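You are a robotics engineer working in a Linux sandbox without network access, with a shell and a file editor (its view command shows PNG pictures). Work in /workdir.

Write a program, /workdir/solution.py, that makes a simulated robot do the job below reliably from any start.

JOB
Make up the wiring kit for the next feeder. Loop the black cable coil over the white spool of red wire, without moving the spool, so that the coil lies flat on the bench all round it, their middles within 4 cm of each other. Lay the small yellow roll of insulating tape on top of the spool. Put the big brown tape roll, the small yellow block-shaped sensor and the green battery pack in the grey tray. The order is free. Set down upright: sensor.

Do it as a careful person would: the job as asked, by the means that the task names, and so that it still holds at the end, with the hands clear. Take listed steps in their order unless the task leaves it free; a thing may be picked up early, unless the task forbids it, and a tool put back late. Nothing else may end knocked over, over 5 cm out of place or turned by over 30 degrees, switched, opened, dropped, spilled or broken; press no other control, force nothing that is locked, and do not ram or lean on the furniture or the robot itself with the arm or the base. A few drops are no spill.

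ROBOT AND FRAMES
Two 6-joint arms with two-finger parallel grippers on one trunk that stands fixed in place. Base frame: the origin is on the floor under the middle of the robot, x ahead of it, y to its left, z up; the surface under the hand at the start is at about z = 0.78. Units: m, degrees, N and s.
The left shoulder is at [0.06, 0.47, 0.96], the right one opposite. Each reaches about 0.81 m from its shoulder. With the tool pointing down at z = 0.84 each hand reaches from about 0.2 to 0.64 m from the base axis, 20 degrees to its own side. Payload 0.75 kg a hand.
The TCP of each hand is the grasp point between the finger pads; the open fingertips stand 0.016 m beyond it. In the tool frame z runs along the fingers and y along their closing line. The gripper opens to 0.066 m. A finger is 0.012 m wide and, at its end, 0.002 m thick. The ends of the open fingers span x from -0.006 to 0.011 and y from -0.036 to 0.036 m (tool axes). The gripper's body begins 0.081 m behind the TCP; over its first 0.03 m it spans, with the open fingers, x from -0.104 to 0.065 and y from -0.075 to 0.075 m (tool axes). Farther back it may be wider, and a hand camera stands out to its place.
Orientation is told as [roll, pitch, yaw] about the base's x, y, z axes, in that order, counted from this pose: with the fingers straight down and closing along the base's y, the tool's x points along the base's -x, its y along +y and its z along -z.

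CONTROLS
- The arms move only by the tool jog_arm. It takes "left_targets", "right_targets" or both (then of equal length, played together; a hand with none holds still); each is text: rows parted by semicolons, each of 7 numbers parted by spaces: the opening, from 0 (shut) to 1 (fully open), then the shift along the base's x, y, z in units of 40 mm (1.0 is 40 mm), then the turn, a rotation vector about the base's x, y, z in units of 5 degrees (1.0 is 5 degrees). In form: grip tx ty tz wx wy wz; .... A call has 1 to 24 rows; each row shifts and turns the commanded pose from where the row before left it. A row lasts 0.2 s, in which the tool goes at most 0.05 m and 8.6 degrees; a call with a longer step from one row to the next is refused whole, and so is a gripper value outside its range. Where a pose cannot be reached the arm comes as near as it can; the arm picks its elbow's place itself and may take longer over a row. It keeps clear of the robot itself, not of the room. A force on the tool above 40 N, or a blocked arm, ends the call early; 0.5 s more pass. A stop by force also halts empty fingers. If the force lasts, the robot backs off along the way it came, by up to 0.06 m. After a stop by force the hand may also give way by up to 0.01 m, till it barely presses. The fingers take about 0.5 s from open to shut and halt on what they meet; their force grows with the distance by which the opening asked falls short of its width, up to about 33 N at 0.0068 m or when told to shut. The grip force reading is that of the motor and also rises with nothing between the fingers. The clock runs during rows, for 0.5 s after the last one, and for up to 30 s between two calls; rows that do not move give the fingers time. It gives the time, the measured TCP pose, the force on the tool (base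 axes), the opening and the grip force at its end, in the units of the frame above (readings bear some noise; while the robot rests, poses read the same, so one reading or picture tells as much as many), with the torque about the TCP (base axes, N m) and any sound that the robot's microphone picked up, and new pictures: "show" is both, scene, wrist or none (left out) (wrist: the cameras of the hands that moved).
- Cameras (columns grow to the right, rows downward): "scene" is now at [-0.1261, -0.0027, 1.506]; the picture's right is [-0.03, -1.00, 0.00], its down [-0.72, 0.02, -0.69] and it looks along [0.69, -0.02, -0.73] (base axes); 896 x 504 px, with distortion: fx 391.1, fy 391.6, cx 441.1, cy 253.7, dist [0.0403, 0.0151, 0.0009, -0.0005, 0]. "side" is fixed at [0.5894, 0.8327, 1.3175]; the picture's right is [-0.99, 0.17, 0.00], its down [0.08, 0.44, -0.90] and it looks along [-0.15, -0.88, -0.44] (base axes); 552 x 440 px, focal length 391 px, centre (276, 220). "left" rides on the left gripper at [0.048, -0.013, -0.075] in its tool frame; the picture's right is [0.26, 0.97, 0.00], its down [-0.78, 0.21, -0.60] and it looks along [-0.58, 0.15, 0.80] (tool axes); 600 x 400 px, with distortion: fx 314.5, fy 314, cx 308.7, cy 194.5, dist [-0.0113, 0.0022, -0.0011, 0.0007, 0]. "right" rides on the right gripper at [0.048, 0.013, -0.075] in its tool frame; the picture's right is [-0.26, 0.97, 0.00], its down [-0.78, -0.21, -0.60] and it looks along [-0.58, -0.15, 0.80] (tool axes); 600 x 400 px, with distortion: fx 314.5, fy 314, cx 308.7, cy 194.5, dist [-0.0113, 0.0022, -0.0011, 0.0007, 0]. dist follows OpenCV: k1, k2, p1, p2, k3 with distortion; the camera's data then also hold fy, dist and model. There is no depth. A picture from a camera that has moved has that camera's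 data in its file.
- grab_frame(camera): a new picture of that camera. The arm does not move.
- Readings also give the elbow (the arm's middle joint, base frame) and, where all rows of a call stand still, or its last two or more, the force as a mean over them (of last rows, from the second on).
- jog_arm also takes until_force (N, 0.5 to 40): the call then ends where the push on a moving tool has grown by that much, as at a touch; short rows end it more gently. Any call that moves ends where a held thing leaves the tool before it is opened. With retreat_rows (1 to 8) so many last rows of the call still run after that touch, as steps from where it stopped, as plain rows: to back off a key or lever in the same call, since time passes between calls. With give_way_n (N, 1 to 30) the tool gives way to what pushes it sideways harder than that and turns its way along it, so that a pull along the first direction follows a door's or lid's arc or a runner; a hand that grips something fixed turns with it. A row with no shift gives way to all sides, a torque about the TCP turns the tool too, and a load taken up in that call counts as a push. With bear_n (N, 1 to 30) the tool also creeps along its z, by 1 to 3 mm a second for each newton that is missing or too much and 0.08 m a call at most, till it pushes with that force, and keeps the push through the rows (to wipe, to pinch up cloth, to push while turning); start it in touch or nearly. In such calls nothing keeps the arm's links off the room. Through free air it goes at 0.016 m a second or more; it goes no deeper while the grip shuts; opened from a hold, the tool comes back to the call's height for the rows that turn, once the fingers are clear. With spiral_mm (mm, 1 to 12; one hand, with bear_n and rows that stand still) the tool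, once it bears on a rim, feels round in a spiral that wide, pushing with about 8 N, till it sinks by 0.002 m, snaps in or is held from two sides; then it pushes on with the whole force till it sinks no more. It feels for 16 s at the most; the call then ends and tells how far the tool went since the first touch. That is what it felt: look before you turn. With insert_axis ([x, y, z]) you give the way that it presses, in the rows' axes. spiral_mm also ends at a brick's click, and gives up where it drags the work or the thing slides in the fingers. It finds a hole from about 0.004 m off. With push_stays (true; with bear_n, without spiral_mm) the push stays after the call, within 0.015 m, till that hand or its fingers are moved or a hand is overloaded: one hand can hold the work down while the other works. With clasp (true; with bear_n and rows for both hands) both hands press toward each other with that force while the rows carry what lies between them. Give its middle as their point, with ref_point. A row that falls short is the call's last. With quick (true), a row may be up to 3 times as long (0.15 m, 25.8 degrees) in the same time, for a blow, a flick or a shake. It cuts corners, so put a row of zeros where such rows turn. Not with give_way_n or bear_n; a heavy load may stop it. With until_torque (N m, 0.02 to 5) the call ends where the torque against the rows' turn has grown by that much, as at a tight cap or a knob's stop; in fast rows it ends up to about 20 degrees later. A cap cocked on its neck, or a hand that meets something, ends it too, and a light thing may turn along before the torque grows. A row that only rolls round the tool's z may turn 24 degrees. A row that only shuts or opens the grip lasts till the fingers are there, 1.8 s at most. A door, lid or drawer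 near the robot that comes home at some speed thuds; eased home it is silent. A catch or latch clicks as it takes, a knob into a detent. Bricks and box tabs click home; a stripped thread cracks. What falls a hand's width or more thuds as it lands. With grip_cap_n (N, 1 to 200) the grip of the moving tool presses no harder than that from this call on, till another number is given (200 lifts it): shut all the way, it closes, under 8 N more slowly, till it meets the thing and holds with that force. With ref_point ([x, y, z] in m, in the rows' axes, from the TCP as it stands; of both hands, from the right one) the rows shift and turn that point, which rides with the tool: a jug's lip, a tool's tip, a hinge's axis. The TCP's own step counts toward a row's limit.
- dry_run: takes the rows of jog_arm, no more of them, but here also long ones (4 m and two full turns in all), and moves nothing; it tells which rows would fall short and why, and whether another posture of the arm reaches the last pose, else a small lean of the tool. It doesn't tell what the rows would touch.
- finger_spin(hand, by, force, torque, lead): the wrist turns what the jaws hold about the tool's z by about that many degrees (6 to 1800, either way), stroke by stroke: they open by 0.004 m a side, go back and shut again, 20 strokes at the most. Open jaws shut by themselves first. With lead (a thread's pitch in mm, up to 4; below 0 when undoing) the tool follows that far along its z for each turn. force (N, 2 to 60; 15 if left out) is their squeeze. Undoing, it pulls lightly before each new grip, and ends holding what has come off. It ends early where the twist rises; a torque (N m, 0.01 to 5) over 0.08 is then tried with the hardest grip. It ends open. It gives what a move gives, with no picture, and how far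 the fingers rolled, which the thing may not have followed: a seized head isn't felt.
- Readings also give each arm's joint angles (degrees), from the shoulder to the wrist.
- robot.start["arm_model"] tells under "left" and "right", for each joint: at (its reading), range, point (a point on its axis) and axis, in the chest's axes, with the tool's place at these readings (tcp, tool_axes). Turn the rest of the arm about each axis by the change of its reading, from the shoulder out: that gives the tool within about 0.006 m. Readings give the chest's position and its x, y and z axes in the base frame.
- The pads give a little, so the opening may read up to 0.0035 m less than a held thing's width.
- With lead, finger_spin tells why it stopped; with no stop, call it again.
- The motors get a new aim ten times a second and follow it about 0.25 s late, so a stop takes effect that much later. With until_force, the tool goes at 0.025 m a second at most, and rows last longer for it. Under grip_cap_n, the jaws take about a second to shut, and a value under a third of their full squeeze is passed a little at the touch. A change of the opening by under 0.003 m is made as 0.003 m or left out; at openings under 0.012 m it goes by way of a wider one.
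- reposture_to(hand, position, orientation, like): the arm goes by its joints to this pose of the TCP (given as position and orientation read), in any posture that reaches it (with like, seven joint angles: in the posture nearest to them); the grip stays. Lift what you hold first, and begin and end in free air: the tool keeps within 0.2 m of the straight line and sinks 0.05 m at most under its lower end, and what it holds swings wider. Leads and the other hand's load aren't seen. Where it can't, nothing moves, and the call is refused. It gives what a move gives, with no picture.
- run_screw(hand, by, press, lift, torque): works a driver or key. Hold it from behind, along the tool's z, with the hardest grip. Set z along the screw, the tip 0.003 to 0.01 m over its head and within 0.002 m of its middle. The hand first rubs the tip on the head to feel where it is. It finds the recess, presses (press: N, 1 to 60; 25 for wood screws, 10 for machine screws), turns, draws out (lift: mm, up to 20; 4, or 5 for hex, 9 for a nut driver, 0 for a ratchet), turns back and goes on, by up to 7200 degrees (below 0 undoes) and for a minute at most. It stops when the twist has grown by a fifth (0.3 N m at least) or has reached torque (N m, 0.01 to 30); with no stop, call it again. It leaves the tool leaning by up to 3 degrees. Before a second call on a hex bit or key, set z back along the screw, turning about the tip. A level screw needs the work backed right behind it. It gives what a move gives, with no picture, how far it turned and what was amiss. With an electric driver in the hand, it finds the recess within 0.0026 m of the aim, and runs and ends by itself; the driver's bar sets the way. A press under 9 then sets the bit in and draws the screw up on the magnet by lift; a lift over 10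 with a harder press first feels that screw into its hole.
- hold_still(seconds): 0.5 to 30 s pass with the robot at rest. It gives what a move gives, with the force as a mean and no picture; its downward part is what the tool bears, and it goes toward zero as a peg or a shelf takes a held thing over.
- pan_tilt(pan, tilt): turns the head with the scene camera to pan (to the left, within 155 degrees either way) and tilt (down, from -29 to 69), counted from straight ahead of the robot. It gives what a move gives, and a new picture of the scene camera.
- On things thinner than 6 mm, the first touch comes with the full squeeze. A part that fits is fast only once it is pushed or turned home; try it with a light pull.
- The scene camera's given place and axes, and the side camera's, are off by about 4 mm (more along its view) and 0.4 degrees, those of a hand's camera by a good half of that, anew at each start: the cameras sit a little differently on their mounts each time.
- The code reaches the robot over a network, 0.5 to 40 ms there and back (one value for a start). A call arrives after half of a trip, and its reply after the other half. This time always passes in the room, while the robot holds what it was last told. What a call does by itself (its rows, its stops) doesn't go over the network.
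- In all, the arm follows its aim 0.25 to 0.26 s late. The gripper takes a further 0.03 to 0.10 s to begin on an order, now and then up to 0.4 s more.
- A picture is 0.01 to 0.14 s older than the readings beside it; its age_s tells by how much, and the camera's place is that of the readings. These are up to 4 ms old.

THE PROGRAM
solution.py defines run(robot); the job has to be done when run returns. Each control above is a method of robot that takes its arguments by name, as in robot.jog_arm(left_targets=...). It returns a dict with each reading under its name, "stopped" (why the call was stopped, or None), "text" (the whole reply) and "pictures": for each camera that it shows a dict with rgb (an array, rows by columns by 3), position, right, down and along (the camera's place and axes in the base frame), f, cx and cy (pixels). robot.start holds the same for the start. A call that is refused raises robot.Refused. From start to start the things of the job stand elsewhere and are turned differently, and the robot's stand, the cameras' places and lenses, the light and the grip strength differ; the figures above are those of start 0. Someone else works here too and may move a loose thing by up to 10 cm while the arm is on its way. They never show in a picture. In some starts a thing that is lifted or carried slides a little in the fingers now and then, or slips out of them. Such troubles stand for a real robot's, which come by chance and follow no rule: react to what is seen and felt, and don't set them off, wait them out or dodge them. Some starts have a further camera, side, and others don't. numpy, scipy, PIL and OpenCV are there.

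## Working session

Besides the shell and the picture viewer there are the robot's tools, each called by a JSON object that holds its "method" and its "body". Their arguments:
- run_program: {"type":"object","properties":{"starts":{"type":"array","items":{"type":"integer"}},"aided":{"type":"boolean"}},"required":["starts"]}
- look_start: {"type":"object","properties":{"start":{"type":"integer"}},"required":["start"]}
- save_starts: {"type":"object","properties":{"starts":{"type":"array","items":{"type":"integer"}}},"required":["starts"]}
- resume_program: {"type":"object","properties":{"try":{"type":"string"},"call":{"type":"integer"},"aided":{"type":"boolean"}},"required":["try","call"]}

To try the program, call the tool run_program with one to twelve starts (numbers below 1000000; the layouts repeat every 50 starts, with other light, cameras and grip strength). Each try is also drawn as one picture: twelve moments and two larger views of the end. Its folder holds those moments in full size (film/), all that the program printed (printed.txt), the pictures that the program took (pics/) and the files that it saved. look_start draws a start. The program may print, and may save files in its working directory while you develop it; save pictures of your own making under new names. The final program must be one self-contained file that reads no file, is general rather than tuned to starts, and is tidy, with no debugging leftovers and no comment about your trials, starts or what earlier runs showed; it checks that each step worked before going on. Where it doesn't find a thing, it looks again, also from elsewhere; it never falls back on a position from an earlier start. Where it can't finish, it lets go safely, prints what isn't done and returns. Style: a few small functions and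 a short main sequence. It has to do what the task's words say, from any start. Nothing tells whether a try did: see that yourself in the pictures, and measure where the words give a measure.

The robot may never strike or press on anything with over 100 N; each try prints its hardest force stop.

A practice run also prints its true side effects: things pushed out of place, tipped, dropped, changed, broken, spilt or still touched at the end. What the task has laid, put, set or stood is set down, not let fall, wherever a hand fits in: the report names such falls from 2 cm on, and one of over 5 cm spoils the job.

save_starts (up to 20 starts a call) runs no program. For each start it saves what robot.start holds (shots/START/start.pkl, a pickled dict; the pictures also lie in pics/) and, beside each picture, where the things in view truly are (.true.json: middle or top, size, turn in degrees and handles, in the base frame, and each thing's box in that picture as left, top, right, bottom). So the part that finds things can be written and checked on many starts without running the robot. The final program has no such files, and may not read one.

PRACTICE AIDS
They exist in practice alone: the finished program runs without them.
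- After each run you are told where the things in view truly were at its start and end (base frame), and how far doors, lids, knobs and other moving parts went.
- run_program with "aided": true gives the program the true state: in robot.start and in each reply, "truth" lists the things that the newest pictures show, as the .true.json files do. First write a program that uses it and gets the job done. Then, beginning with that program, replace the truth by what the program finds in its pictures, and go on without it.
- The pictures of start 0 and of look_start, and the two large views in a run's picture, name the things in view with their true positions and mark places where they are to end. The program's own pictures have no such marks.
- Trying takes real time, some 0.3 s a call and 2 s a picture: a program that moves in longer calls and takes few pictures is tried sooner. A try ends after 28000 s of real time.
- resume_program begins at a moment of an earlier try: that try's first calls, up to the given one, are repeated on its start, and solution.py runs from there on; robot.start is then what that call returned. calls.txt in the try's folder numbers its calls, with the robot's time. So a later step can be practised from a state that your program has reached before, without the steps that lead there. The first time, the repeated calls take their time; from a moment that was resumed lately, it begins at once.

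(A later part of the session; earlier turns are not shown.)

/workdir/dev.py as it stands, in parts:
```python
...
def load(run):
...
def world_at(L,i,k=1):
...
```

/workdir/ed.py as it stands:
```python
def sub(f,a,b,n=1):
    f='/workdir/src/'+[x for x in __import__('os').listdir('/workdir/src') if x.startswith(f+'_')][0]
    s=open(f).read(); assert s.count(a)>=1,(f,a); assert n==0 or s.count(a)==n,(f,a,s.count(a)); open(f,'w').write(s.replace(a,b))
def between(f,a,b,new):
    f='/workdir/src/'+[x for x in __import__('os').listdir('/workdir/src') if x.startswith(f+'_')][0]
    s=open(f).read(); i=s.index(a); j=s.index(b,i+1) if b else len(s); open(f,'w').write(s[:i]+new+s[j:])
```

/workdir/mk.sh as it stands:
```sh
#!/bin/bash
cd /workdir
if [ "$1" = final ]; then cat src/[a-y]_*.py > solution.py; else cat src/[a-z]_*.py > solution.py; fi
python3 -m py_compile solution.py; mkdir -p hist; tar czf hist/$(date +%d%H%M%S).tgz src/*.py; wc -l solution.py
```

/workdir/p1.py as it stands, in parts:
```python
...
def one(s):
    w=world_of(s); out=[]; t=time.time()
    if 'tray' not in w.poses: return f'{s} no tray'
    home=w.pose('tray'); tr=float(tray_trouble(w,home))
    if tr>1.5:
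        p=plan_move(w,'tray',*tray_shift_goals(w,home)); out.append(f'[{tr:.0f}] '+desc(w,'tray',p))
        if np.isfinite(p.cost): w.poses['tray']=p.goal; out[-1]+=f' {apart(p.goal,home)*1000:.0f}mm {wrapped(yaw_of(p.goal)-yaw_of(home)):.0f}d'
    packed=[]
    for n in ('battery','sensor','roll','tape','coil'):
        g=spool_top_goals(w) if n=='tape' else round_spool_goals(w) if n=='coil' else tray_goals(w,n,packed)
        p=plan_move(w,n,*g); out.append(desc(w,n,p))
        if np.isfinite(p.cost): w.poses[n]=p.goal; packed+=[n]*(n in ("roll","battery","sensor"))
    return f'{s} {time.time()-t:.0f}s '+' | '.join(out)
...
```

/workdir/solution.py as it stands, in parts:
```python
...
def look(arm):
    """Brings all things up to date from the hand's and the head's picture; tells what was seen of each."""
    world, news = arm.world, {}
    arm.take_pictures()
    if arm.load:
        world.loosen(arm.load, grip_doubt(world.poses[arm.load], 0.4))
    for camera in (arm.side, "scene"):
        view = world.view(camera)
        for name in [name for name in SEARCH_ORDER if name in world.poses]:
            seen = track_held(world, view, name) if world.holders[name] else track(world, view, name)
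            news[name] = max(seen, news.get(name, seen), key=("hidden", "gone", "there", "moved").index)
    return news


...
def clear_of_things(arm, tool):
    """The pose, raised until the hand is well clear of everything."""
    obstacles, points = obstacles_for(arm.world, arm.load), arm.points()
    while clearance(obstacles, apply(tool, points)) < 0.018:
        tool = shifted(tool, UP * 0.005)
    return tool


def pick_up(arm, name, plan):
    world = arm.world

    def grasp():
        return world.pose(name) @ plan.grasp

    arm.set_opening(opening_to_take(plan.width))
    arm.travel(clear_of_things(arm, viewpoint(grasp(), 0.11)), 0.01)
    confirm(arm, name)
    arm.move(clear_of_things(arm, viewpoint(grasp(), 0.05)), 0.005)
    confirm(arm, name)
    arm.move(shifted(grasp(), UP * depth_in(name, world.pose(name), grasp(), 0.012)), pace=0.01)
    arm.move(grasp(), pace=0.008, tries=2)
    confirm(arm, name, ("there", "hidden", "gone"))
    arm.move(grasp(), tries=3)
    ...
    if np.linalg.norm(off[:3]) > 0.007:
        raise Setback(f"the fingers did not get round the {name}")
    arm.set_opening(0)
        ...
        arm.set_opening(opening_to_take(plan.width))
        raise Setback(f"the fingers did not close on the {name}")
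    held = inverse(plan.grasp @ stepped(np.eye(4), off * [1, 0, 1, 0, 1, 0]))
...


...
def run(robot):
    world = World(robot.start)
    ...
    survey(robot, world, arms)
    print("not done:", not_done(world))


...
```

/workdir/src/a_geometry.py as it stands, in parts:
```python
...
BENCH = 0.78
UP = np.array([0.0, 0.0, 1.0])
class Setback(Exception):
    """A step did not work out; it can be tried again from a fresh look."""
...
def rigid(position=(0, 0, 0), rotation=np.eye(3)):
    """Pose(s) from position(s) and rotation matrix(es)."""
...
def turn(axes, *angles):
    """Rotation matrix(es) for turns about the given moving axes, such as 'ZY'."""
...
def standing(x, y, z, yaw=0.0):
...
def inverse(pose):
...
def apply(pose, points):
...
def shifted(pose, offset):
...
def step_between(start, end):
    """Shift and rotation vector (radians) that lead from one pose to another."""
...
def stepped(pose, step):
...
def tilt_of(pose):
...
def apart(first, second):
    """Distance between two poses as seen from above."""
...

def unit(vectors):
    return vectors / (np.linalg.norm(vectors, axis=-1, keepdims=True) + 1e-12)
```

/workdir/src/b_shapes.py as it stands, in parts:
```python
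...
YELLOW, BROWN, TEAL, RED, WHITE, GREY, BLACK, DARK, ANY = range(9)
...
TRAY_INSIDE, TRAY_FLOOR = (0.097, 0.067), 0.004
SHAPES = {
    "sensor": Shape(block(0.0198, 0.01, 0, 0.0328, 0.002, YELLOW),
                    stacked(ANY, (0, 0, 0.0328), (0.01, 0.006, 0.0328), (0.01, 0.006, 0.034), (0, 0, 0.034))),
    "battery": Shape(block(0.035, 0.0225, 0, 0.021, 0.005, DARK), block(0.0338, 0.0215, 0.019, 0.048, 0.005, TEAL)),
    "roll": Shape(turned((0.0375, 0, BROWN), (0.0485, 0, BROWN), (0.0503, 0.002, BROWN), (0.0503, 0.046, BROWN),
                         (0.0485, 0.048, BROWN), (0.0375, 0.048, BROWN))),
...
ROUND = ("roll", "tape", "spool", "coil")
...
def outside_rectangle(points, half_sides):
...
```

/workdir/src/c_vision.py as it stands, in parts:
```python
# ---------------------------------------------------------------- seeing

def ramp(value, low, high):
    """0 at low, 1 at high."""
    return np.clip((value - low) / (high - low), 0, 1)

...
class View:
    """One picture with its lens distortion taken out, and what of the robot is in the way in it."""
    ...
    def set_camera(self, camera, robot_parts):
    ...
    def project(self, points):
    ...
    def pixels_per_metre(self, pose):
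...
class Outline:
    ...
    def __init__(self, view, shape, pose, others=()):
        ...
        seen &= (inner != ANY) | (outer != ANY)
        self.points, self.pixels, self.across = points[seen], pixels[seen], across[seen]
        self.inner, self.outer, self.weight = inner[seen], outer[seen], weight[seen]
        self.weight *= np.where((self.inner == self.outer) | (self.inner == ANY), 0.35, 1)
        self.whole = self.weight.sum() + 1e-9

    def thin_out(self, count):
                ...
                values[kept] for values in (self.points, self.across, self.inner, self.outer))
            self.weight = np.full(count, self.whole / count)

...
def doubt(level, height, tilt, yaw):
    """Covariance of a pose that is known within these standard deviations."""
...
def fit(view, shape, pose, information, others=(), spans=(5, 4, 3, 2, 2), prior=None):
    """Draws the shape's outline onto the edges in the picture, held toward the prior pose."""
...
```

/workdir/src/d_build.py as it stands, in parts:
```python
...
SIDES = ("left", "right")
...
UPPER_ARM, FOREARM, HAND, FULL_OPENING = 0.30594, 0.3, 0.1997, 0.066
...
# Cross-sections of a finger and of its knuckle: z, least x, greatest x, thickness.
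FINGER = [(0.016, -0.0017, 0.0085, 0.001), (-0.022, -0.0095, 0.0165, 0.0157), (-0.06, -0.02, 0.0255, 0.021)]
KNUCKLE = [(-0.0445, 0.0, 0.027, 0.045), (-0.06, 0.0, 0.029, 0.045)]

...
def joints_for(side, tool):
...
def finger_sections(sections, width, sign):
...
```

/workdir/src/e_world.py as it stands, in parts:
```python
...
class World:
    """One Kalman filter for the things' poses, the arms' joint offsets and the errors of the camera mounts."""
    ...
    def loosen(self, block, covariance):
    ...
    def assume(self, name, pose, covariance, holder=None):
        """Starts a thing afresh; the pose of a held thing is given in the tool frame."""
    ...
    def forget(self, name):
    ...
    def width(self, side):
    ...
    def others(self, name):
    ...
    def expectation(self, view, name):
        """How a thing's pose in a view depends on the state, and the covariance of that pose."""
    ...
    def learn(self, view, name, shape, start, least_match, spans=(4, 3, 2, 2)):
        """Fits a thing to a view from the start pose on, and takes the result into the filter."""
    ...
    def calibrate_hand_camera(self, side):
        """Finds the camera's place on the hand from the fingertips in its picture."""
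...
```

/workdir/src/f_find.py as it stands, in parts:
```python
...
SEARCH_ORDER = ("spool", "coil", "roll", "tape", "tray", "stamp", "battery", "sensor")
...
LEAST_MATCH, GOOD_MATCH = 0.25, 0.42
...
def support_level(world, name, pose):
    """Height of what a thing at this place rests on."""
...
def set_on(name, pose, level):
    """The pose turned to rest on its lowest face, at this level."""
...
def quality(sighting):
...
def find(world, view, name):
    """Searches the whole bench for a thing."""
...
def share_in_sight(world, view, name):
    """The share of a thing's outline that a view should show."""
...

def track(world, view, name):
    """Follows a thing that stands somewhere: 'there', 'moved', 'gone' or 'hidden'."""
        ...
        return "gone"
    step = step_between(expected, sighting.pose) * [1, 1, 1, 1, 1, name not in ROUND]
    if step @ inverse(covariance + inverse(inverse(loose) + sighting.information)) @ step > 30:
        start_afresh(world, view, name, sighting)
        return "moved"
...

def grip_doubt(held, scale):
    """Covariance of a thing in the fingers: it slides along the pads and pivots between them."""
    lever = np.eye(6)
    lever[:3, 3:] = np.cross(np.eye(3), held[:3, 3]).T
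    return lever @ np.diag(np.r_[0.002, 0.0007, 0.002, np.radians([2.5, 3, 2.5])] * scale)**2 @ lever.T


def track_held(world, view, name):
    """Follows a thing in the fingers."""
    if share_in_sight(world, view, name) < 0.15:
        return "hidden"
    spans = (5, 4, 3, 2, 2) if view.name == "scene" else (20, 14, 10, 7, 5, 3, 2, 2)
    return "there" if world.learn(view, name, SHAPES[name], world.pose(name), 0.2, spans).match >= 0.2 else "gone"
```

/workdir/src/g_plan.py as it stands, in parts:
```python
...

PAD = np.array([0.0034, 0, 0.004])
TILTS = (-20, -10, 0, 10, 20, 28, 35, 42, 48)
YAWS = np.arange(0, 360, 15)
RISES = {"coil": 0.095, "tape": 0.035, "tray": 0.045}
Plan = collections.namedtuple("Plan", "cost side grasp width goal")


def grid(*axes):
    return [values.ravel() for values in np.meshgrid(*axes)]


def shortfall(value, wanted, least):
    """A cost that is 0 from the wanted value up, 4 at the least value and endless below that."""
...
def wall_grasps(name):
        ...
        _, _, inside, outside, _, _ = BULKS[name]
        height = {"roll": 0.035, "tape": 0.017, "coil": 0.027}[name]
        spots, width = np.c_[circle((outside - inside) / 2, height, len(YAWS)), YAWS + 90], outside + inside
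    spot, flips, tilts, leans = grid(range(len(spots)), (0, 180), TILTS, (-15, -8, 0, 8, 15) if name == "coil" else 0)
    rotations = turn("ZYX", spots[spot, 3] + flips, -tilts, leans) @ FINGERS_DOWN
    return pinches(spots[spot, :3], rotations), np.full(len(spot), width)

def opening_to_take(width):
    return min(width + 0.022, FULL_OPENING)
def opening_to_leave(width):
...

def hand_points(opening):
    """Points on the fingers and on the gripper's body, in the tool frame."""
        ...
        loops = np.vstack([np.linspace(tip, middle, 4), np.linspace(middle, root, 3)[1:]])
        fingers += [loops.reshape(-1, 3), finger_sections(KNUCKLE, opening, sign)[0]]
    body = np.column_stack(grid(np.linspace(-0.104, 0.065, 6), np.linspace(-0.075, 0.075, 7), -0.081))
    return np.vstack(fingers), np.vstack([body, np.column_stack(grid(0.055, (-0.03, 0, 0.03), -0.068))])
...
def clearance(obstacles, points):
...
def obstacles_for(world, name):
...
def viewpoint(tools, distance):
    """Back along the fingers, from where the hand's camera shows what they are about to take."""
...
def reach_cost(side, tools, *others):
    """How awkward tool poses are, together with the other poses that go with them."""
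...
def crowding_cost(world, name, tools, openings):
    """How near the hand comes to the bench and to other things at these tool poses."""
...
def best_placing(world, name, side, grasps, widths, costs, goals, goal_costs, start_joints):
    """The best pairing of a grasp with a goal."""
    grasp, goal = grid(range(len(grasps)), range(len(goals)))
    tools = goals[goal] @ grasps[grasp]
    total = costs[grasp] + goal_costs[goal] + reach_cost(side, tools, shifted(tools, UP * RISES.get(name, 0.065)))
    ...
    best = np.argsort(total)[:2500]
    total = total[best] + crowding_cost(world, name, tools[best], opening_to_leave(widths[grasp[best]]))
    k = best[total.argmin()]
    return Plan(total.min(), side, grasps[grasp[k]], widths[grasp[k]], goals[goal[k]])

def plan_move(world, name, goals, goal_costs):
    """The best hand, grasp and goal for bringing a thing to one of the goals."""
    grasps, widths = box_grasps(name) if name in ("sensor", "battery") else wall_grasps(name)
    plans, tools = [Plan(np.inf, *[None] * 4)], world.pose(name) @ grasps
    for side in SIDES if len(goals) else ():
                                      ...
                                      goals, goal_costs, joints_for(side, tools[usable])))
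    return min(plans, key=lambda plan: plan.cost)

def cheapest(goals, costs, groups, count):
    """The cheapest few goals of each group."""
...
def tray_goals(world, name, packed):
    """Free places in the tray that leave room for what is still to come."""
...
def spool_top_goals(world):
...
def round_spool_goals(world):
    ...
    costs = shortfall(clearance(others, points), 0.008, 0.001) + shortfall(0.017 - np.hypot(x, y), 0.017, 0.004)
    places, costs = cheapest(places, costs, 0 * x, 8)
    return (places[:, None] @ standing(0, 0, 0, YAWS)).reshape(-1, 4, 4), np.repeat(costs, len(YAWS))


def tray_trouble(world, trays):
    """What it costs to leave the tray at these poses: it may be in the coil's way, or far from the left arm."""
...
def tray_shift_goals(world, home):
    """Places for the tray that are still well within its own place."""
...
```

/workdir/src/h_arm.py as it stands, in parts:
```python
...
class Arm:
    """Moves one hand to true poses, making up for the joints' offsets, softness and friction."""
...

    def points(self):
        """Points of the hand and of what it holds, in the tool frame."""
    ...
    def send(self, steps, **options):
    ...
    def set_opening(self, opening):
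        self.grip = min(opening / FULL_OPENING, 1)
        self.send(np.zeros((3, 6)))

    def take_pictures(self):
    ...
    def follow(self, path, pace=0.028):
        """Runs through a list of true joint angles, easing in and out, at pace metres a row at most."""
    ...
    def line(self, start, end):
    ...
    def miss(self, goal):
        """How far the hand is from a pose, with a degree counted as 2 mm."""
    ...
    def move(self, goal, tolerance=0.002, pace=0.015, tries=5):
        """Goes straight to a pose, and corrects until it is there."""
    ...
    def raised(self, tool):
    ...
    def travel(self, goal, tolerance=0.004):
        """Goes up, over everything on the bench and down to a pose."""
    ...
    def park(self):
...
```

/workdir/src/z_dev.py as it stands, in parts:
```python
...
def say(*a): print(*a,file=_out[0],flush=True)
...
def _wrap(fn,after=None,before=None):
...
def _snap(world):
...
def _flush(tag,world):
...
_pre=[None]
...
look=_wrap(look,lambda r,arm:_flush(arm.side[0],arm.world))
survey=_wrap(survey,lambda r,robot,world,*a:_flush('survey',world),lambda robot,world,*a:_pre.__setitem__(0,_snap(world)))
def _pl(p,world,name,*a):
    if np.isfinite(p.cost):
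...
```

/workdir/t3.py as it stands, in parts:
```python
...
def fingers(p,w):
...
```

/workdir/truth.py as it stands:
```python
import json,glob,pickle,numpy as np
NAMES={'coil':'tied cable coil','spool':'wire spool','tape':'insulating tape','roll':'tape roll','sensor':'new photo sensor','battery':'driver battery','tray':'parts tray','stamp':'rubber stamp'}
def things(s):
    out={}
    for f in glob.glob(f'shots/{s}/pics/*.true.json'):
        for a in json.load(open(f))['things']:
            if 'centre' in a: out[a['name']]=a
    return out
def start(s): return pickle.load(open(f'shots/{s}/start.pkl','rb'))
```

```bash
cd /workdir; cat > e1.py <<'EOF'
from ed import *
sub('c',"""        self.points, self.pixels, self.across = points[seen], pixels[seen], across[seen]
        self.inner, self.outer, self.weight = inner[seen], outer[seen], weight[seen]
        self.weight *= np.where((self.inner == self.outer) | (self.inner == ANY), 0.35, 1)
        self.whole = self.weight.sum() + 1e-9
""","""        weight *= np.where((inner == outer) | (inner == ANY), 0.35, 1)
        self.whole = min(weight[seen].sum() + 1e-9, LONG_OUTLINE)
        seen &= np.all(np.abs(pixels - view.centre) < view.centre + 100, -1)
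        self.points, self.pixels, self.across = points[seen], pixels[seen], across[seen]
        self.inner, self.outer, self.weight = inner[seen], outer[seen], weight[seen]
""")
sub('c',"self.weight = np.full(count, self.whole / count)","self.weight = np.full(count, self.weight.sum() / count)")
sub('c',"# ---------------------------------------------------------------- seeing\n","# ---------------------------------------------------------------- seeing\n\nLONG_OUTLINE = 1200  # pixels; so much of an edge counts as a whole view of a thing\n\n")
between('f','def grip_doubt',None,'''def grip_doubt(held, scale):
    """Covariance of a thing in the fingers: it slides along the pads and pivots between them."""
    lever = np.eye(6)
    lever[:3, 3:] = np.cross(np.eye(3), held[:3, 3]).T
    return lever @ np.diag(np.r_[0.002, 0.0007, 0.002, np.radians([2.5, 3, 2.5])] * scale)**2 @ lever.T


def slips(name, held):
    """Poses that a thing may have slipped to in the fingers."""
    if name == "coil":
        sags, pivots, slides = grid(np.sign(held[1, 3]) * np.array([-8, 4, 14, 24, 36]), (-12, 0, 12), 0)
    else:
        sags, pivots, slides = grid(0, (-36, -18, 0, 18, 36), (0.002, 0.012))
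    return rigid(PAD + slides[:, None] * UP, turn("XY", sags, pivots)) @ shifted(held, -PAD)


def track_held(world, view, name):
    """Follows a thing in the fingers: 'there', 'moved', 'gone' or 'hidden'."""
    if share_in_sight(world, view, name) < (0.2 if view.name in SIDES else 0.4):
        return "hidden"
    side, expected, covariance = world.holders[name], world.pose(name), world.expectation(view, name)[1]
    tool, spans = world.tool(side), (5, 4, 3, 2, 2) if view.name == "scene" else (20, 14, 10, 7, 5, 3, 2, 2)
    held, axes = inverse(tool) @ expected, np.kron(np.eye(2), tool[:3, :3])
    loose = covariance + axes @ grip_doubt(held, 4) @ axes.T

    def fit_from(pose):
        return fit(view, SHAPES[name], pose, inverse(loose), world.others(name), spans)

    sighting = fit_from(expected)
    if sighting.match < 0.55:
        farther = max(map(fit_from, tool @ slips(name, held)), key=quality)
        sighting = farther if quality(farther) > quality(sighting) + 0.1 else sighting
    if sighting.match < LEAST_MATCH:
        return "gone"
    slipped = surprise(name, expected, covariance, sighting, loose) > 30
    if slipped:
        held = inverse(tool) @ sighting.pose
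        world.assume(name, held, grip_doubt(held, 2.5), side)
    world.learn(view, name, SHAPES[name], sighting.pose, LEAST_MATCH, spans[-4:])
    return "moved" if slipped else "there"
''')
sub('f','''    step = step_between(expected, sighting.pose) * [1, 1, 1, 1, 1, name not in ROUND]
    if step @ inverse(covariance + inverse(inverse(loose) + sighting.information)) @ step > 30:
''','''    if surprise(name, expected, covariance, sighting, loose) > 30:
''')
sub('f','def track(world','''def surprise(name, expected, covariance, sighting, loose):
    """Squared standard distance between the expected pose and a sighting that was fitted with the loose covariance."""
    step = step_between(expected, sighting.pose)
    step[3:] -= expected[:3, 2] * (expected[:3, 2] @ step[3:]) * (name in ROUND)
    return step @ inverse(covariance + inverse(inverse(loose) + sighting.information)) @ step


def track(world''')
sub('g','''def grid(*axes):
    return [values.ravel() for values in np.meshgrid(*axes)]


''','')
sub('a','def unit(vectors):','''def grid(*axes):
    return [values.ravel() for values in np.meshgrid(*axes)]


def unit(vectors):''')
sub('g','PAD = np.array([0.0034, 0, 0.004])\n','')
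sub('d','KNUCKLE = ','PAD = np.array([0.0034, 0, 0.004])\nKNUCKLE = ')
sub('g','"coil": 0.027}','"coil": 0.021}')
sub('g','''    spot, flips, tilts, leans = grid(range(len(spots)), (0, 180), TILTS, (-15, -8, 0, 8, 15) if name == "coil" else 0)
''','''    spot, flips, tilts = grid(range(len(spots)), (0, 180), (-8, 0, 8) if name == "coil" else TILTS)
    leans = np.where(flips, -COIL_LEAN, COIL_LEAN) * (name == "coil")
''')
sub('g','RISES = {"coil": 0.095,','COIL_LEAN = 8\nRISES = {"coil": 0.105,')
sub('g','''    grasp, goal = grid(range(len(grasps)), range(len(goals)))
''','''    if not len(goals) or not len(grasps):
        return NO_PLAN
    grasp, goal = grid(range(len(grasps)), range(len(goals)))
''')
sub('g','''side grasp width goal")
''','''side grasp width goal")
NO_PLAN = Plan(np.inf, None, None, None, None)
''')
between('g','    plans, tools = [Plan(np.inf','    return min(plans','''    plans, tools = [], world.pose(name) @ grasps
    for side in SIDES:
        costs = reach_cost(side, tools, shifted(tools, UP * 0.05), viewpoint(tools, 0.11))
        usable = np.flatnonzero(np.isfinite(costs))
        costs[usable] += crowding_cost(world, name, tools[usable], np.minimum(widths[usable] + ROOM_TO_TAKE, FULL_OPENING))
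        usable = np.flatnonzero(np.isfinite(costs))
        plans.append(best_placing(world, name, side, grasps[usable], widths[usable], costs[usable], goals, goal_costs,
                                  joints_for(side, tools)[usable]))
''')
between('g','def opening_to_take','def hand_points','')
sub('g','opening_to_leave(widths[grasp[best]])','widths[grasp[best]] + ROOM_TO_LEAVE')
sub('g','COIL_LEAN = 8\n','ROOM_TO_TAKE, ROOM_TO_LEAVE, COIL_LEAN = 0.022, 0.009, 8\n')
sub('g','''    places, costs = cheapest(places, costs, 0 * x, 8)
    return (places[:, None] @ standing(0, 0, 0, YAWS)).reshape(-1, 4, 4), np.repeat(costs, len(YAWS))
''','''    places, costs = cheapest(places, costs, 0 * x, 16)
    heights, yaws = grid((0, 0.004, 0.009), YAWS)
    return (places[:, None] @ standing(0, 0, heights, yaws)).reshape(-1, 4, 4), (costs[:, None] + heights * 150).ravel()
''')
EOF
python3 e1.py
cat > src/i_job.py <<'EOF'
# ---------------------------------------------------------------- handling

def look(arm):
    """Brings all things up to date from the hand's and the head's picture; tells what was seen of each."""
    world, news = arm.world, {}
    arm.take_pictures()
    if arm.has_lost_load():
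        raise Setback(f"the {arm.load} slipped out of the fingers")
    if arm.load:
        world.loosen(arm.load, grip_doubt(world.poses[arm.load], 0.4))
    for camera in (arm.side, "scene"):
        view = world.view(camera)
        for name in [name for name in SEARCH_ORDER if name in world.poses]:
            seen = track_held(world, view, name) if world.holders[name] else track(world, view, name)
            news[name] = max(seen, news.get(name, seen), key=("hidden", "gone", "there", "moved").index)
    return news


def confirm(arm, names, allowed=("there",)):
    """Looks, and makes sure that these things are where they were."""
    news = look(arm)
    for name in names:
        if news[name] not in allowed:
            if news[name] != "moved" and name != arm.load:
                arm.world.forget(name)
            raise Setback(f"the {name} is not where it was ({news[name]})")


def clear_of_things(arm, tool):
    """The pose, raised until the hand is well clear of everything."""
    obstacles, points = obstacles_for(arm.world, arm.load), arm.points()
    while clearance(obstacles, apply(tool, points)) < 0.018:
        tool = shifted(tool, UP * 0.005)
    return tool


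def above(name, pose, tool, margin):
    """The tool pose, raised until the fingertips are over a thing by a margin."""
    depth = apply(pose, SHAPES[name].corners)[:, 2].max() - apply(tool, hand_points(FULL_OPENING)[0])[:, 2].min()
    return shifted(tool, UP * (depth + margin))


def pick_up(arm, name, plan):
    world = arm.world

    def grasp():
        return world.pose(name) @ plan.grasp

    arm.set_opening(plan.width + ROOM_TO_TAKE)
    arm.travel(clear_of_things(arm, viewpoint(grasp(), 0.11)), 0.01)
    confirm(arm, [name])
    arm.move(above(name, world.pose(name), grasp(), 0.012), 0.004)
    confirm(arm, [name], ("there", "hidden"))
    arm.move(above(name, world.pose(name), grasp(), 0.008), pace=0.01)
    arm.move(grasp(), pace=0.008, tries=2)
    confirm(arm, [name], ("there", "hidden", "gone"))
    arm.move(grasp(), tries=3)
    off = step_between(np.eye(4), inverse(grasp()) @ arm.tool)
    if np.linalg.norm(off[:3]) > 0.007:
        raise Setback(f"the fingers did not get round the {name}")
    arm.set_opening(0)
    if not -0.007 < world.width(arm.side) - plan.width < 0.006:
        arm.set_opening(plan.width + ROOM_TO_TAKE)
        world.forget(name)
        raise Setback(f"the fingers did not close on the {name}")
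    held = inverse(plan.grasp @ stepped(np.eye(4), off * [1, 0, 1, 0, 1, 0]))
    world.assume(name, held, grip_doubt(held, 1), arm.side)
    world.loosen(arm.side, np.diag([0.05, 0.15, 0.15, 0.3, 0.3, 0.3])**2)


def lift(arm):
    """Raises the load, and sees how it has settled in the fingers."""
    arm.move(shifted(arm.tool, UP * 0.03), 0.01, 0.008, 2)
    arm.move(arm.raised(arm.tool), 0.012, tries=2)
    arm.world.loosen(arm.load, grip_doubt(arm.world.poses[arm.load], 1))
    look(arm)


def carry(arm, goals_for):
    """Brings the load over the best of its goals, and returns that goal."""
    world, name = arm.world, arm.load
    for attempt in range(4):
        grasp = inverse(world.pose(name)) @ arm.tool
        plan = best_placing(world, name, arm.side, grasp[None], np.array([world.width(arm.side)]), np.zeros(1),
                            *goals_for(world, name), joints_for(arm.side, arm.tool)[None])
        if plan.goal is None:
            raise Setback(f"there is no way to set the {name} down")
        hover = shifted(plan.goal @ grasp, UP * RISES.get(name, 0.065))
        if attempt and arm.miss(hover) < 0.02:
            arm.move(hover)
            return plan.goal
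        arm.travel(hover)
        look(arm)
    raise Setback(f"the {name} did not get over its place")


def lower(arm, goal, base):
    """Lowers the load to its goal on or beside the base, and on until it rests."""
    name, world = arm.load, arm.world
    on_base = inverse(world.pose(base)) @ goal

    def tool(height):
        return shifted(world.pose(base) @ on_base @ inverse(world.pose(name)) @ arm.tool, UP * height)

    for height in (RISES.get(name, 0.065) * 0.7, 0.012):
        arm.move(tool(height), pace=0.01, tries=2)
        confirm(arm, [base, name], ("there", "hidden"))
        arm.move(tool(height), pace=0.01, tries=2)
    arm.move(tool(0.004), pace=0.005, tries=2)
    for _ in range(7):
        before = arm.tool
        arm.follow(arm.line(before, shifted(before, -UP * 0.004)), 0.003)
        if before[2, 3] - arm.tool[2, 3] < 0.0015 and arm.tool[2, 3] < tool(0.004)[2, 3]:
            break
    if arm.tool[2, 3] > tool(0.012)[2, 3]:
        raise Setback(f"the {name} is caught on something")


def let_go(arm):
    name, world = arm.load, arm.world
    pose, tool = world.pose(name), arm.tool
    world.assume(name, set_on(name, pose, support_level(world, name, pose)), doubt(0.004, 0.0005, 0.3, 0.1 if name in ROUND else 4))
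    arm.set_opening(world.width(arm.side) + ROOM_TO_LEAVE + 0.001)
    arm.move(above(name, pose, tool, 0.02), 0.008, 0.01, 4)
    arm.move(clear_of_things(arm, viewpoint(tool, 0.1)), 0.015, tries=2)
    arm.set_opening(FULL_OPENING)
    confirm(arm, [name], ("there", "moved"))


# ---------------------------------------------------------------- the job

KIT = ("sensor", "battery", "roll")
BASES = {"tape": "spool", "coil": "spool", "sensor": "tray", "battery": "tray", "roll": "tray"}


def is_done(world, name):
    if not {name, BASES[name]} <= set(world.poses) or world.holders[name]:
        return False
    pose, base = world.pose(name), world.pose(BASES[name])
    if name == "tape":
        return apart(pose, base) < 0.02 and pose[2, 3] > BENCH + 0.05
    if name == "coil":
        return apart(pose, base) < 0.028
    inside = outside_rectangle(apply(inverse(base) @ pose, SHAPES[name].corners)[:, :2], TRAY_INSIDE).max() < 0.004
    return inside and (name != "sensor" or tilt_of(pose) < 10)


def not_done(world):
    return [name for name in BASES if not is_done(world, name)]


def goals_for(world, name):
    if name in KIT:
        return tray_goals(world, name, [other for other in KIT if other != name and is_done(world, other)])
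    return spool_top_goals(world) if name == "tape" else round_spool_goals(world)


class Job:
    def __init__(self, robot):
        self.robot, self.world = robot, World(robot.start)
        self.arms = {side: Arm(robot, self.world, side) for side in SIDES}
        self.tray_shifted = False
        for side in SIDES:
            self.world.calibrate_hand_camera(side)

    def survey(self):
        world = self.world
        for arm in self.arms.values():
            arm.park()
        world.reply = self.robot.pan_tilt(pan=0, tilt=50)
        view = world.view("scene")
        for name in SEARCH_ORDER:
            if name in world.poses and not world.holders[name] and track(world, view, name) == "gone":
                world.forget(name)
            if name not in world.poses:
                find(world, view, name)

    def take(self, name, plan):
        for side, arm in self.arms.items():
            if side != plan.side:
                arm.park()
        pick_up(self.arms[plan.side], name, plan)
        return self.arms[plan.side]

    def shift_tray(self):
        plan = plan_move(self.world, "tray", *tray_shift_goals(self.world, self.world.pose("tray")))
        if plan.goal is not None:
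            arm = self.take("tray", plan)
            self.tray_shifted = True
            arm.move(shifted(plan.goal @ inverse(self.world.pose("tray")) @ arm.tool, UP * 0.003), 0.003, 0.008, 3)
            let_go(arm)
        self.tray_shifted = True

    def put_down(self, arm):
        lift(arm)
        lower(arm, carry(arm, goals_for), BASES[arm.load])
        let_go(arm)

    def recover(self):
        for arm in self.arms.values():
            arm.rest()
            if arm.has_lost_load():
                self.world.forget(arm.load)
            elif arm.load == "tray":
                let_go(arm)

    def step(self):
        """Does the next thing there is to do; false if there is none."""
        world = self.world
        if len(world.poses) < len(SHAPES):
            self.survey()
        for arm in self.arms.values():
            if arm.load:
                self.put_down(arm)
                return True
        if not self.tray_shifted and tray_trouble(world, world.pose("tray")) > 1.5 and set(KIT) <= set(not_done(world)):
            self.shift_tray()
            return True
        for name in not_done(world):
            plan = plan_move(world, name, *goals_for(world, name)) if {name, BASES[name]} <= set(world.poses) else NO_PLAN
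            if plan.goal is not None:
                self.put_down(self.take(name, plan))
                return True
        self.survey()
        return False


def run(robot):
    job = Job(robot)
    for _ in range(14):
        try:
            if not job.step():
                break
        except Setback as setback:
            print(setback)
            job.recover()
    print("not done:", not_done(job.world))


EOF
python3 - <<'EOF'
from ed import *
sub('h','    def points(self):','''    def has_lost_load(self):
        return self.load not in (None, "tray") and self.world.width(self.side) < 0.005

    def points(self):''')
sub('h','''        self.send(np.zeros((3, 6)))
''','''        self.rest()

    def rest(self):
        self.send(np.zeros((3, 6)))
''')
sub('z',"survey=_wrap(survey,lambda r,robot,world,*a:_flush('survey',world),lambda robot,world,*a:_pre.__setitem__(0,_snap(world)))","Job.survey=_wrap(Job.survey,lambda r,j,*a:_flush('survey',j.world),lambda j,*a:_pre.__setitem__(0,_snap(j.world)))")
sub('z',"def _pl(p,world,name,*a):","""def _cr(r,arm,*a): say(f'    goal c{CALLS[0]} {arm.load} held',(inverse(arm.tool)@arm.world.pose(arm.load))[:3,3].round(3),'sag',round(tilt_of(r@inverse(arm.world.pose(arm.load))@arm.tool)),'q',joints_for(arm.side,arm.tool).round(),'z',r[2,3].round(3))
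carry=_wrap(carry,_cr)
def _pl(p,world,name,*a):""")
s=open('p1.py').read().replace("('battery','sensor','roll','tape','coil')","('tape','coil','sensor','battery','roll')"); open('p1.py','w').write(s)
EOF
./mk.sh; export OMP_NUM_THREADS=1; python3 p1.py
```

```text
1358 solution.py
0 4s [27] tray l 0.4 t10 18mm -10d | tape r 1.5 t-0 | coil --- | sens l 0.6 t15 | batt l 0.8 t23 | roll l 1.5 t28
1 4s tape r 1.5 t-0 | coil --- | sens l 0.3 t-0 | batt l 0.4 t8 | roll l 0.2 t-0
2 4s tape r 1.5 t-0 | coil --- | sens l 0.8 t15 | batt l 1.2 t23 | roll l 2.2 t35
3 4s [17] tray r 4.0 t20 42mm 20d | tape r 1.5 t-0 | coil --- | sens l 2.5 t30 | batt --- | roll l 2.9 t42
4 4s [11] tray l 0.1 t-0 12mm 5d | tape r 3.2 t35 | coil r 5.0 t-11 | sens l 0.4 t-0 | batt l 0.7 t15 | roll l 0.5 t-10
5 5s [6] tray l 0.1 t-0 13mm 0d | tape r 1.6 t-0 | coil --- | sens l 0.3 t-0 | batt l 0.3 t8 | roll l 0.7 t20
6 4s tape r 1.5 t-0 | coil --- | sens l 0.4 t8 | batt l 1.4 t-15 | roll l 1.0 t20
7 3s tape r 2.7 t20 | coil r 4.9 t-11 | sens l 1.3 t15 | batt l 2.1 t23 | roll l 2.3 t35
8 4s tape r 1.5 t-0 | coil --- | sens l 0.3 t-0 | batt l 0.4 t8 | roll l 0.6 t20
9 3s tape r 1.5 t-0 | coil --- | sens l 1.2 t15 | batt l 2.8 t-30 | roll l 2.0 t35
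10 4s tape r 1.5 t-0 | coil --- | sens l 1.5 t23 | batt l 2.3 t38 | roll l 1.6 t28
11 3s tape r 1.5 t-0 | coil --- | sens l 0.5 t15 | batt l 1.9 t-23 | roll l 1.7 t35
12 4s [6] tray l 1.5 t20 38mm 5d | tape r 1.5 t-0 | coil --- | sens l 1.1 t-15 | batt l 0.9 t23 | roll l 2.4 t35
13 4s tape r 1.5 t-0 | coil --- | sens l 0.3 t-0 | batt l 0.5 t15 | roll l 0.5 t20
14 no tray
15 3s tape r 1.5 t-0 | coil --- | sens l 0.4 t-0 | batt l 0.2 t-0 | roll l 0.8 t20
16 3s tape r 2.5 t-10 | coil --- | sens l 0.4 t-0 | batt l 0.3 t-8 | roll l 0.6 t20
17 4s [4] tray l 0.1 t-0 8mm 5d | tape r 1.5 t-0 | coil --- | sens l 0.3 t-0 | batt l 0.5 t15 | roll l 0.3 t10
18 3s tape r 1.5 t-0 | coil --- | sens l 0.3 t-0 | batt l 0.4 t8 | roll l 0.5 t20
19 3s tape r 1.5 t-0 | coil --- | sens l 0.2 t-0 | batt l 0.5 t15 | roll l 0.3 t10
20 3s tape r 1.5 t-0 | coil --- | sens l 0.4 t7 | batt l 0.5 t7 | roll l 0.7 t20
21 4s tape r 1.5 t-0 | coil --- | sens l 0.3 t-0 | batt l 0.1 t-0 | roll l 0.1 t-0
22 4s [28] tray l 1.4 t10 36mm -15d | tape r 1.5 t-0 | coil --- | sens l 0.6 t15 | batt l 1.2 t23 | roll l 2.2 t35
23 4s tape r 1.5 t-0 | coil --- | sens l 0.3 t-0 | batt l 1.1 t-15 | roll l 0.4 t-0
24 3s tape r 1.5 t-0 | coil --- | sens l 0.2 t-0 | batt l 0.2 t-0 | roll l 0.1 t-0
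25 4s [10] tray l 0.1 t-0 12mm -5d | tape l 2.2 t-10 | coil r 5.1 t-11 | sens l 0.4 t-0 | batt l 0.2 t-0 | roll l 0.1 t-0
26 4s [27] tray l 0.3 t-0 13mm -10d | tape l 3.2 t35 | coil r 5.0 t-11 | sens l 0.3 t-0 | batt l 0.3 t-0 | roll l 0.2 t-0
27 3s tape r 2.5 t20 | coil --- | sens l 0.6 t8 | batt l 0.5 t15 | roll l 1.4 t28
28 3s tape r 1.6 t-0 | coil --- | sens l 0.3 t-0 | batt l 0.7 t15 | roll l 0.5 t20
29 3s [30] tray l 4.4 t20 42mm 20d | tape r 2.4 t20 | coil --- | sens l 0.9 t23 | batt l 1.4 t30 | roll l 3.0 t42
30 3s tape r 1.5 t-0 | coil --- | sens l 0.4 t-0 | batt l 0.4 t15 | roll l 0.4 t-0
31 4s [2] tray l 1.0 t20 22mm -5d | tape r 1.5 t-0 | coil --- | sens l 2.1 t23 | batt l 5.7 t38 | roll l 1.7 t35
32 3s tape r 1.5 t-0 | coil --- | sens l 0.7 t15 | batt l 0.9 t23 | roll l 2.5 t35
33 3s tape r 1.6 t-0 | coil --- | sens l 0.5 t-0 | batt l 0.6 t-8 | roll l 1.0 t28
34 3s [14] tray l 0.5 t10 22mm -5d | tape r 1.8 t-0 | coil --- | sens l 0.6 t15 | batt l 1.2 t23 | roll l 1.7 t35
35 4s [27] tray l 0.4 t-0 27mm -5d | tape r 1.7 t-0 | coil --- | sens l 0.2 t-0 | batt l 0.2 t-0 | roll l 0.1 t-0
36 3s tape r 1.5 t-0 | coil --- | sens l 0.2 t-0 | batt l 0.1 t-0 | roll l 0.1 t-0
37 4s [6] tray l 1.5 t20 38mm 0d | tape r 1.6 t-0 | coil --- | sens l 1.3 t-15 | batt l 0.9 t23 | roll l 2.3 t35
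38 4s [7] tray l 1.7 t20 42mm -5d | tape r 1.5 t-0 | coil --- | sens l 0.8 t15 | batt l 0.8 t23 | roll l 2.7 t35
39 4s tape r 2.5 t20 | coil --- | sens l 0.4 t8 | batt l 1.1 t23 | roll l 1.3 t28
```

```bash
cd /workdir; export OMP_NUM_THREADS=1; cat > t14.py <<'EOF'
from dev import *
ims=[]
def crop(v,tool,width,size=420,half=.11):
    c=v.project(apply(tool,np.array([[0,0,-.045]])))[0]; h=half*v.pixels_per_metre(tool); k=size/2/h; o=size/2-k*c
    im=(cv2.warpAffine(v.image[:,:,::-1].clip(0,1)**.5,np.array([[k,0,o[0]],[0,k,o[1]]]),(size,size),flags=cv2.INTER_CUBIC).clip(0,1)*255).astype('uint8')
    for sign in(-1,1):
        for secs,col in ((FINGER,(0,255,255)),(KNUCKLE,(0,0,255))):
            for loop in finger_sections(secs,width,sign):
                cv2.polylines(im,[(v.project(apply(tool,loop))*k+o).astype(np.int32)],True,col,1,cv2.LINE_AA)
    return im
for s in (0,2,5):
    st=start(s); w=World(st)
    for cam,side in (('scene','left'),('side','left')):
        if cam not in st['pictures']: continue
        p=st['pictures'][cam]; v=View(p,cam); v.set_camera(rigid(p['position'],np.column_stack([p[k] for k in('right','down','along')])),[])
        ims.append(crop(v,w.tool(side),.066))
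L=load('006_start1')
for i in (3,4,9,10,16,17,23,24,25):
    w=world_at(L,i); side='left' if 'left' in w.reply['pictures'] else 'right'
    ims.append(crop(w.view('scene'),w.tool(side),w.width(side)))
ims=ims[:3]+ims[-9::2][:3]+ims[-2:]+ims[-6:-5]
cv2.imwrite('v/a.png',np.vstack([np.hstack(ims[k:k+3]) for k in (0,3,6)]))
EOF
python3 t14.py
```

```text
(no output)
```

View /workdir/v/a.png

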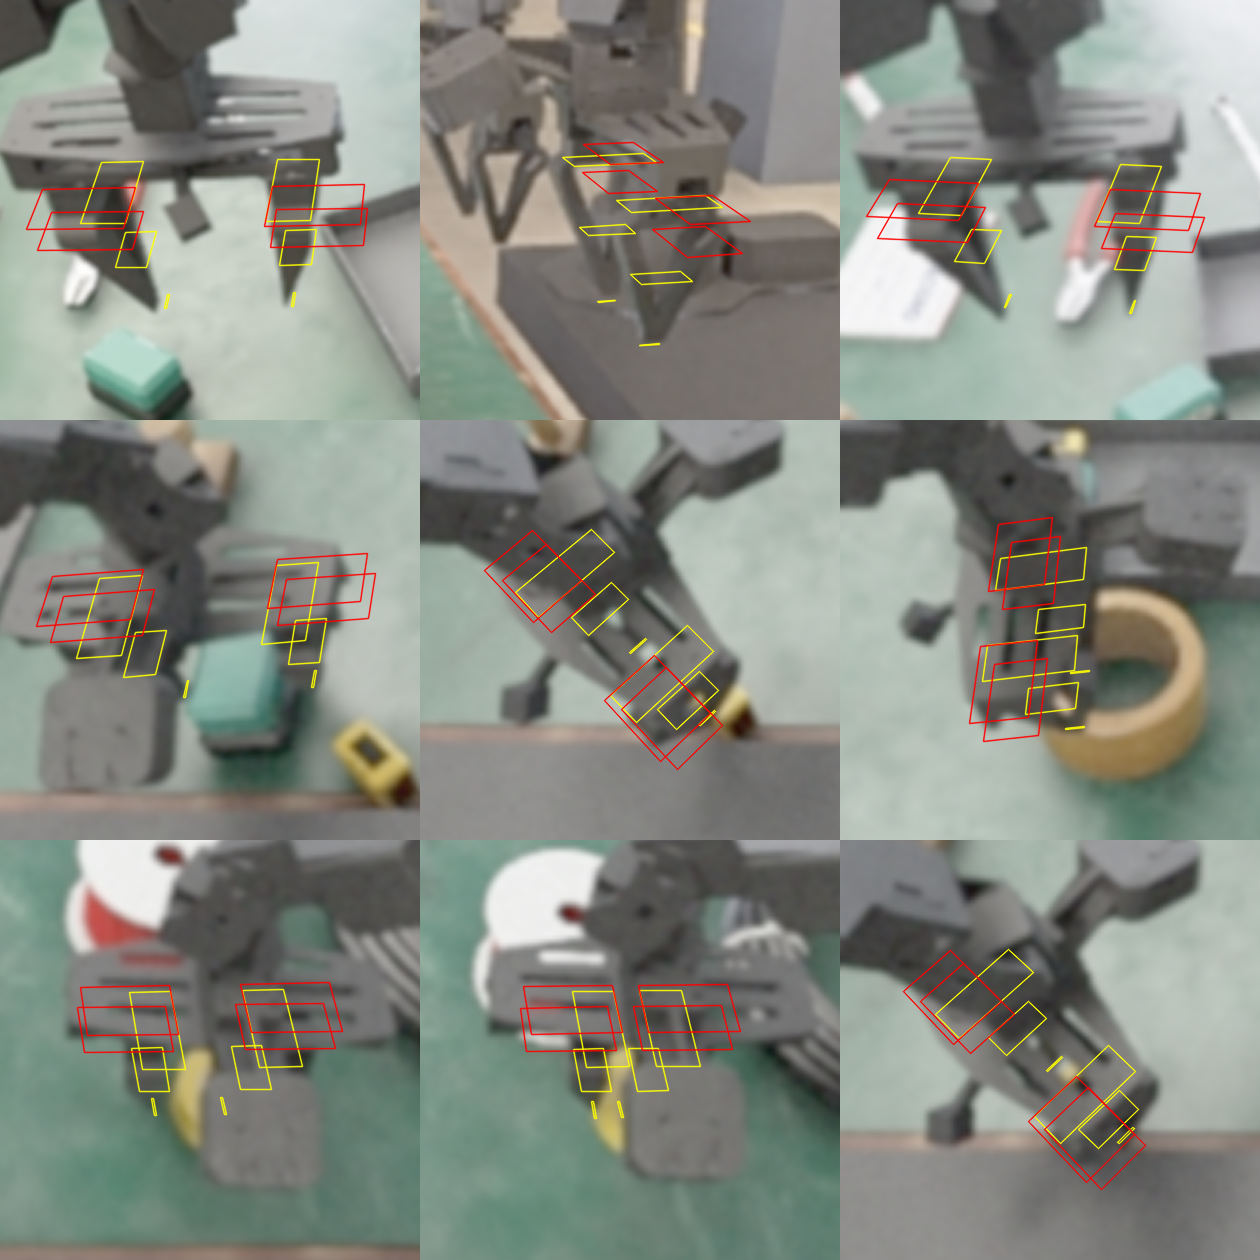

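```bash
cd /workdir; cat > e1.py <<'EOF'
from ed import *
sub('g','''        fingers += [loops.reshape(-1, 3), finger_sections(KNUCKLE, opening, sign)[0]]
''','''        fingers.append(loops.reshape(-1, 3))
''')
sub('d','(-0.06, -0.02, 0.0255, 0.021)]','(-0.06, -0.02, 0.0255, 0.025)]')
sub('g','''    return Plan(total.min(), side, grasps[grasp[k]], widths[grasp[k]], goals[goal[k]])''','''    return Plan(total.min(), side, grasps[grasp[k]], widths[grasp[k]], goals[goal[k]]) if np.isfinite(total.min()) else NO_PLAN''')
EOF
python3 e1.py; ./mk.sh; export OMP_NUM_THREADS=1; python3 p1.py | awk -F'|' '{s=""; for(i=1;i<=NF;i++) if ($i ~ /coil|---| [3-9]\.[0-9] /) s=s "|" $i; split($1,a," "); printf "%s %s\n", a[1], s}' | paste - - 
```

```text
1358 solution.py
0 | coil r 1.5 t-8 	1 | coil r 1.7 t-8 
2 | coil r 1.7 t-8 	3 |3 4s [17] tray r 4.0 t20 42mm 20d | coil r 1.7 t-8 | batt --- 
4 | tape r 3.2 t35 | coil r 1.7 t-8 	5 | coil r 1.8 t-8 
6 | coil r 1.7 t-8 	7 | coil r 1.5 t-8 
8 | coil r 1.9 t-8 	9 | coil r 1.8 t-8 
10 | coil r 1.8 t-8 	11 | coil r 1.8 t-8 
12 | coil r 1.7 t-8 	13 | coil r 1.7 t-8 
14 	15 | coil r 1.5 t-8 
16 | coil r 1.6 t-8 	17 | coil r 1.8 t-8 
18 | coil r 1.8 t-8 	19 | coil r 1.8 t-8 
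20 | coil r 1.7 t-8 	21 | coil r 1.8 t-8 
22 | coil r 1.7 t-8 	23 | coil r 1.7 t-8 
24 | coil r 1.5 t-8 	25 | coil r 1.7 t-8 
26 | tape l 3.2 t35 | coil r 1.6 t-8 	27 | coil r 1.6 t-8 
28 | coil r 1.8 t-8 	29 |29 4s [30] tray l 4.4 t20 42mm 20d | coil r 1.6 t-8 | roll l 3.6 t42
30 | coil r 1.7 t-8 	31 | coil r 1.7 t-8 | batt l 5.7 t38 
32 | coil r 1.7 t-8 	33 | coil r 1.8 t-8 
34 | coil r 1.8 t-8 	35 | coil r 1.6 t-8 
36 | coil r 1.8 t-8 	37 | coil r 1.8 t-8 
38 | coil r 1.7 t-8 	39 | coil r 1.6 t-8 
```

```bash
cd /workdir; cat > sm.py <<'EOF'
import sys,glob,re
def summ(d):
    out=[]; worst=0
    for l in open(d+'/out.txt'):
        l=l.strip()
        if l.startswith('PLAN'):
            a=l.split(); out.append(f'\n  {a[1]} '+(f'{a[2][0]}{a[4]} t{a[6]}' if len(a)>3 else 'none'))
        elif re.match(r'L\d+ ',l):
            n=l.split()[0]
            for m in re.findall(r'[a-z]{4}@.\*?:(?:moved|gone|found)[^ ]*(?: tilt [^ ]*)?',l):
                if 'found' in m and n=='L0' and float(m.split('found')[1][:4])>.4: continue
                out.append(n+':'+m)
            held=re.findall(r'[a-z]{4}@.\*:[^ ]*?(e\([^)]*\))',l)
            if held: last=held[-1]
        elif l.startswith('shut'): out.append('w'+l.split()[3])
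        elif l.startswith('goal'):
            if 'coil' in l: out.append('sag'+l.split('sag')[1].split()[0])
        elif l.startswith('let go'):
            a=l.split(); out.append(f"down[{locals().get('last','')} low{a[5]} t{a[7]}]")
        elif l.startswith('move'):
            a=re.findall(r'-?\d+\.\d*',l)
            if max(abs(float(x)) for x in a[1:4])>max(6,2500*float(a[0])): out.append('{'+l.split()[1]+' miss '+' '.join(a[1:4])+'}')
        elif l.startswith('!!'): out.append('!!'+re.sub(r'stopped in row \d+ | \(the readings.*|; the commanded.*one','',l[2:])[:110])
        elif l.startswith('the ') and 'arm stopped' in l: pass
        else: out.append('<'+l[:150]+'>')
    return ' '.join(out)
for a in sys.argv[1:]:
    for d in sorted(glob.glob(f'/workdir/runs/{a}*')): print('==',d.split('/')[-1],summ(d))
EOF
```

```text
(no output)
```

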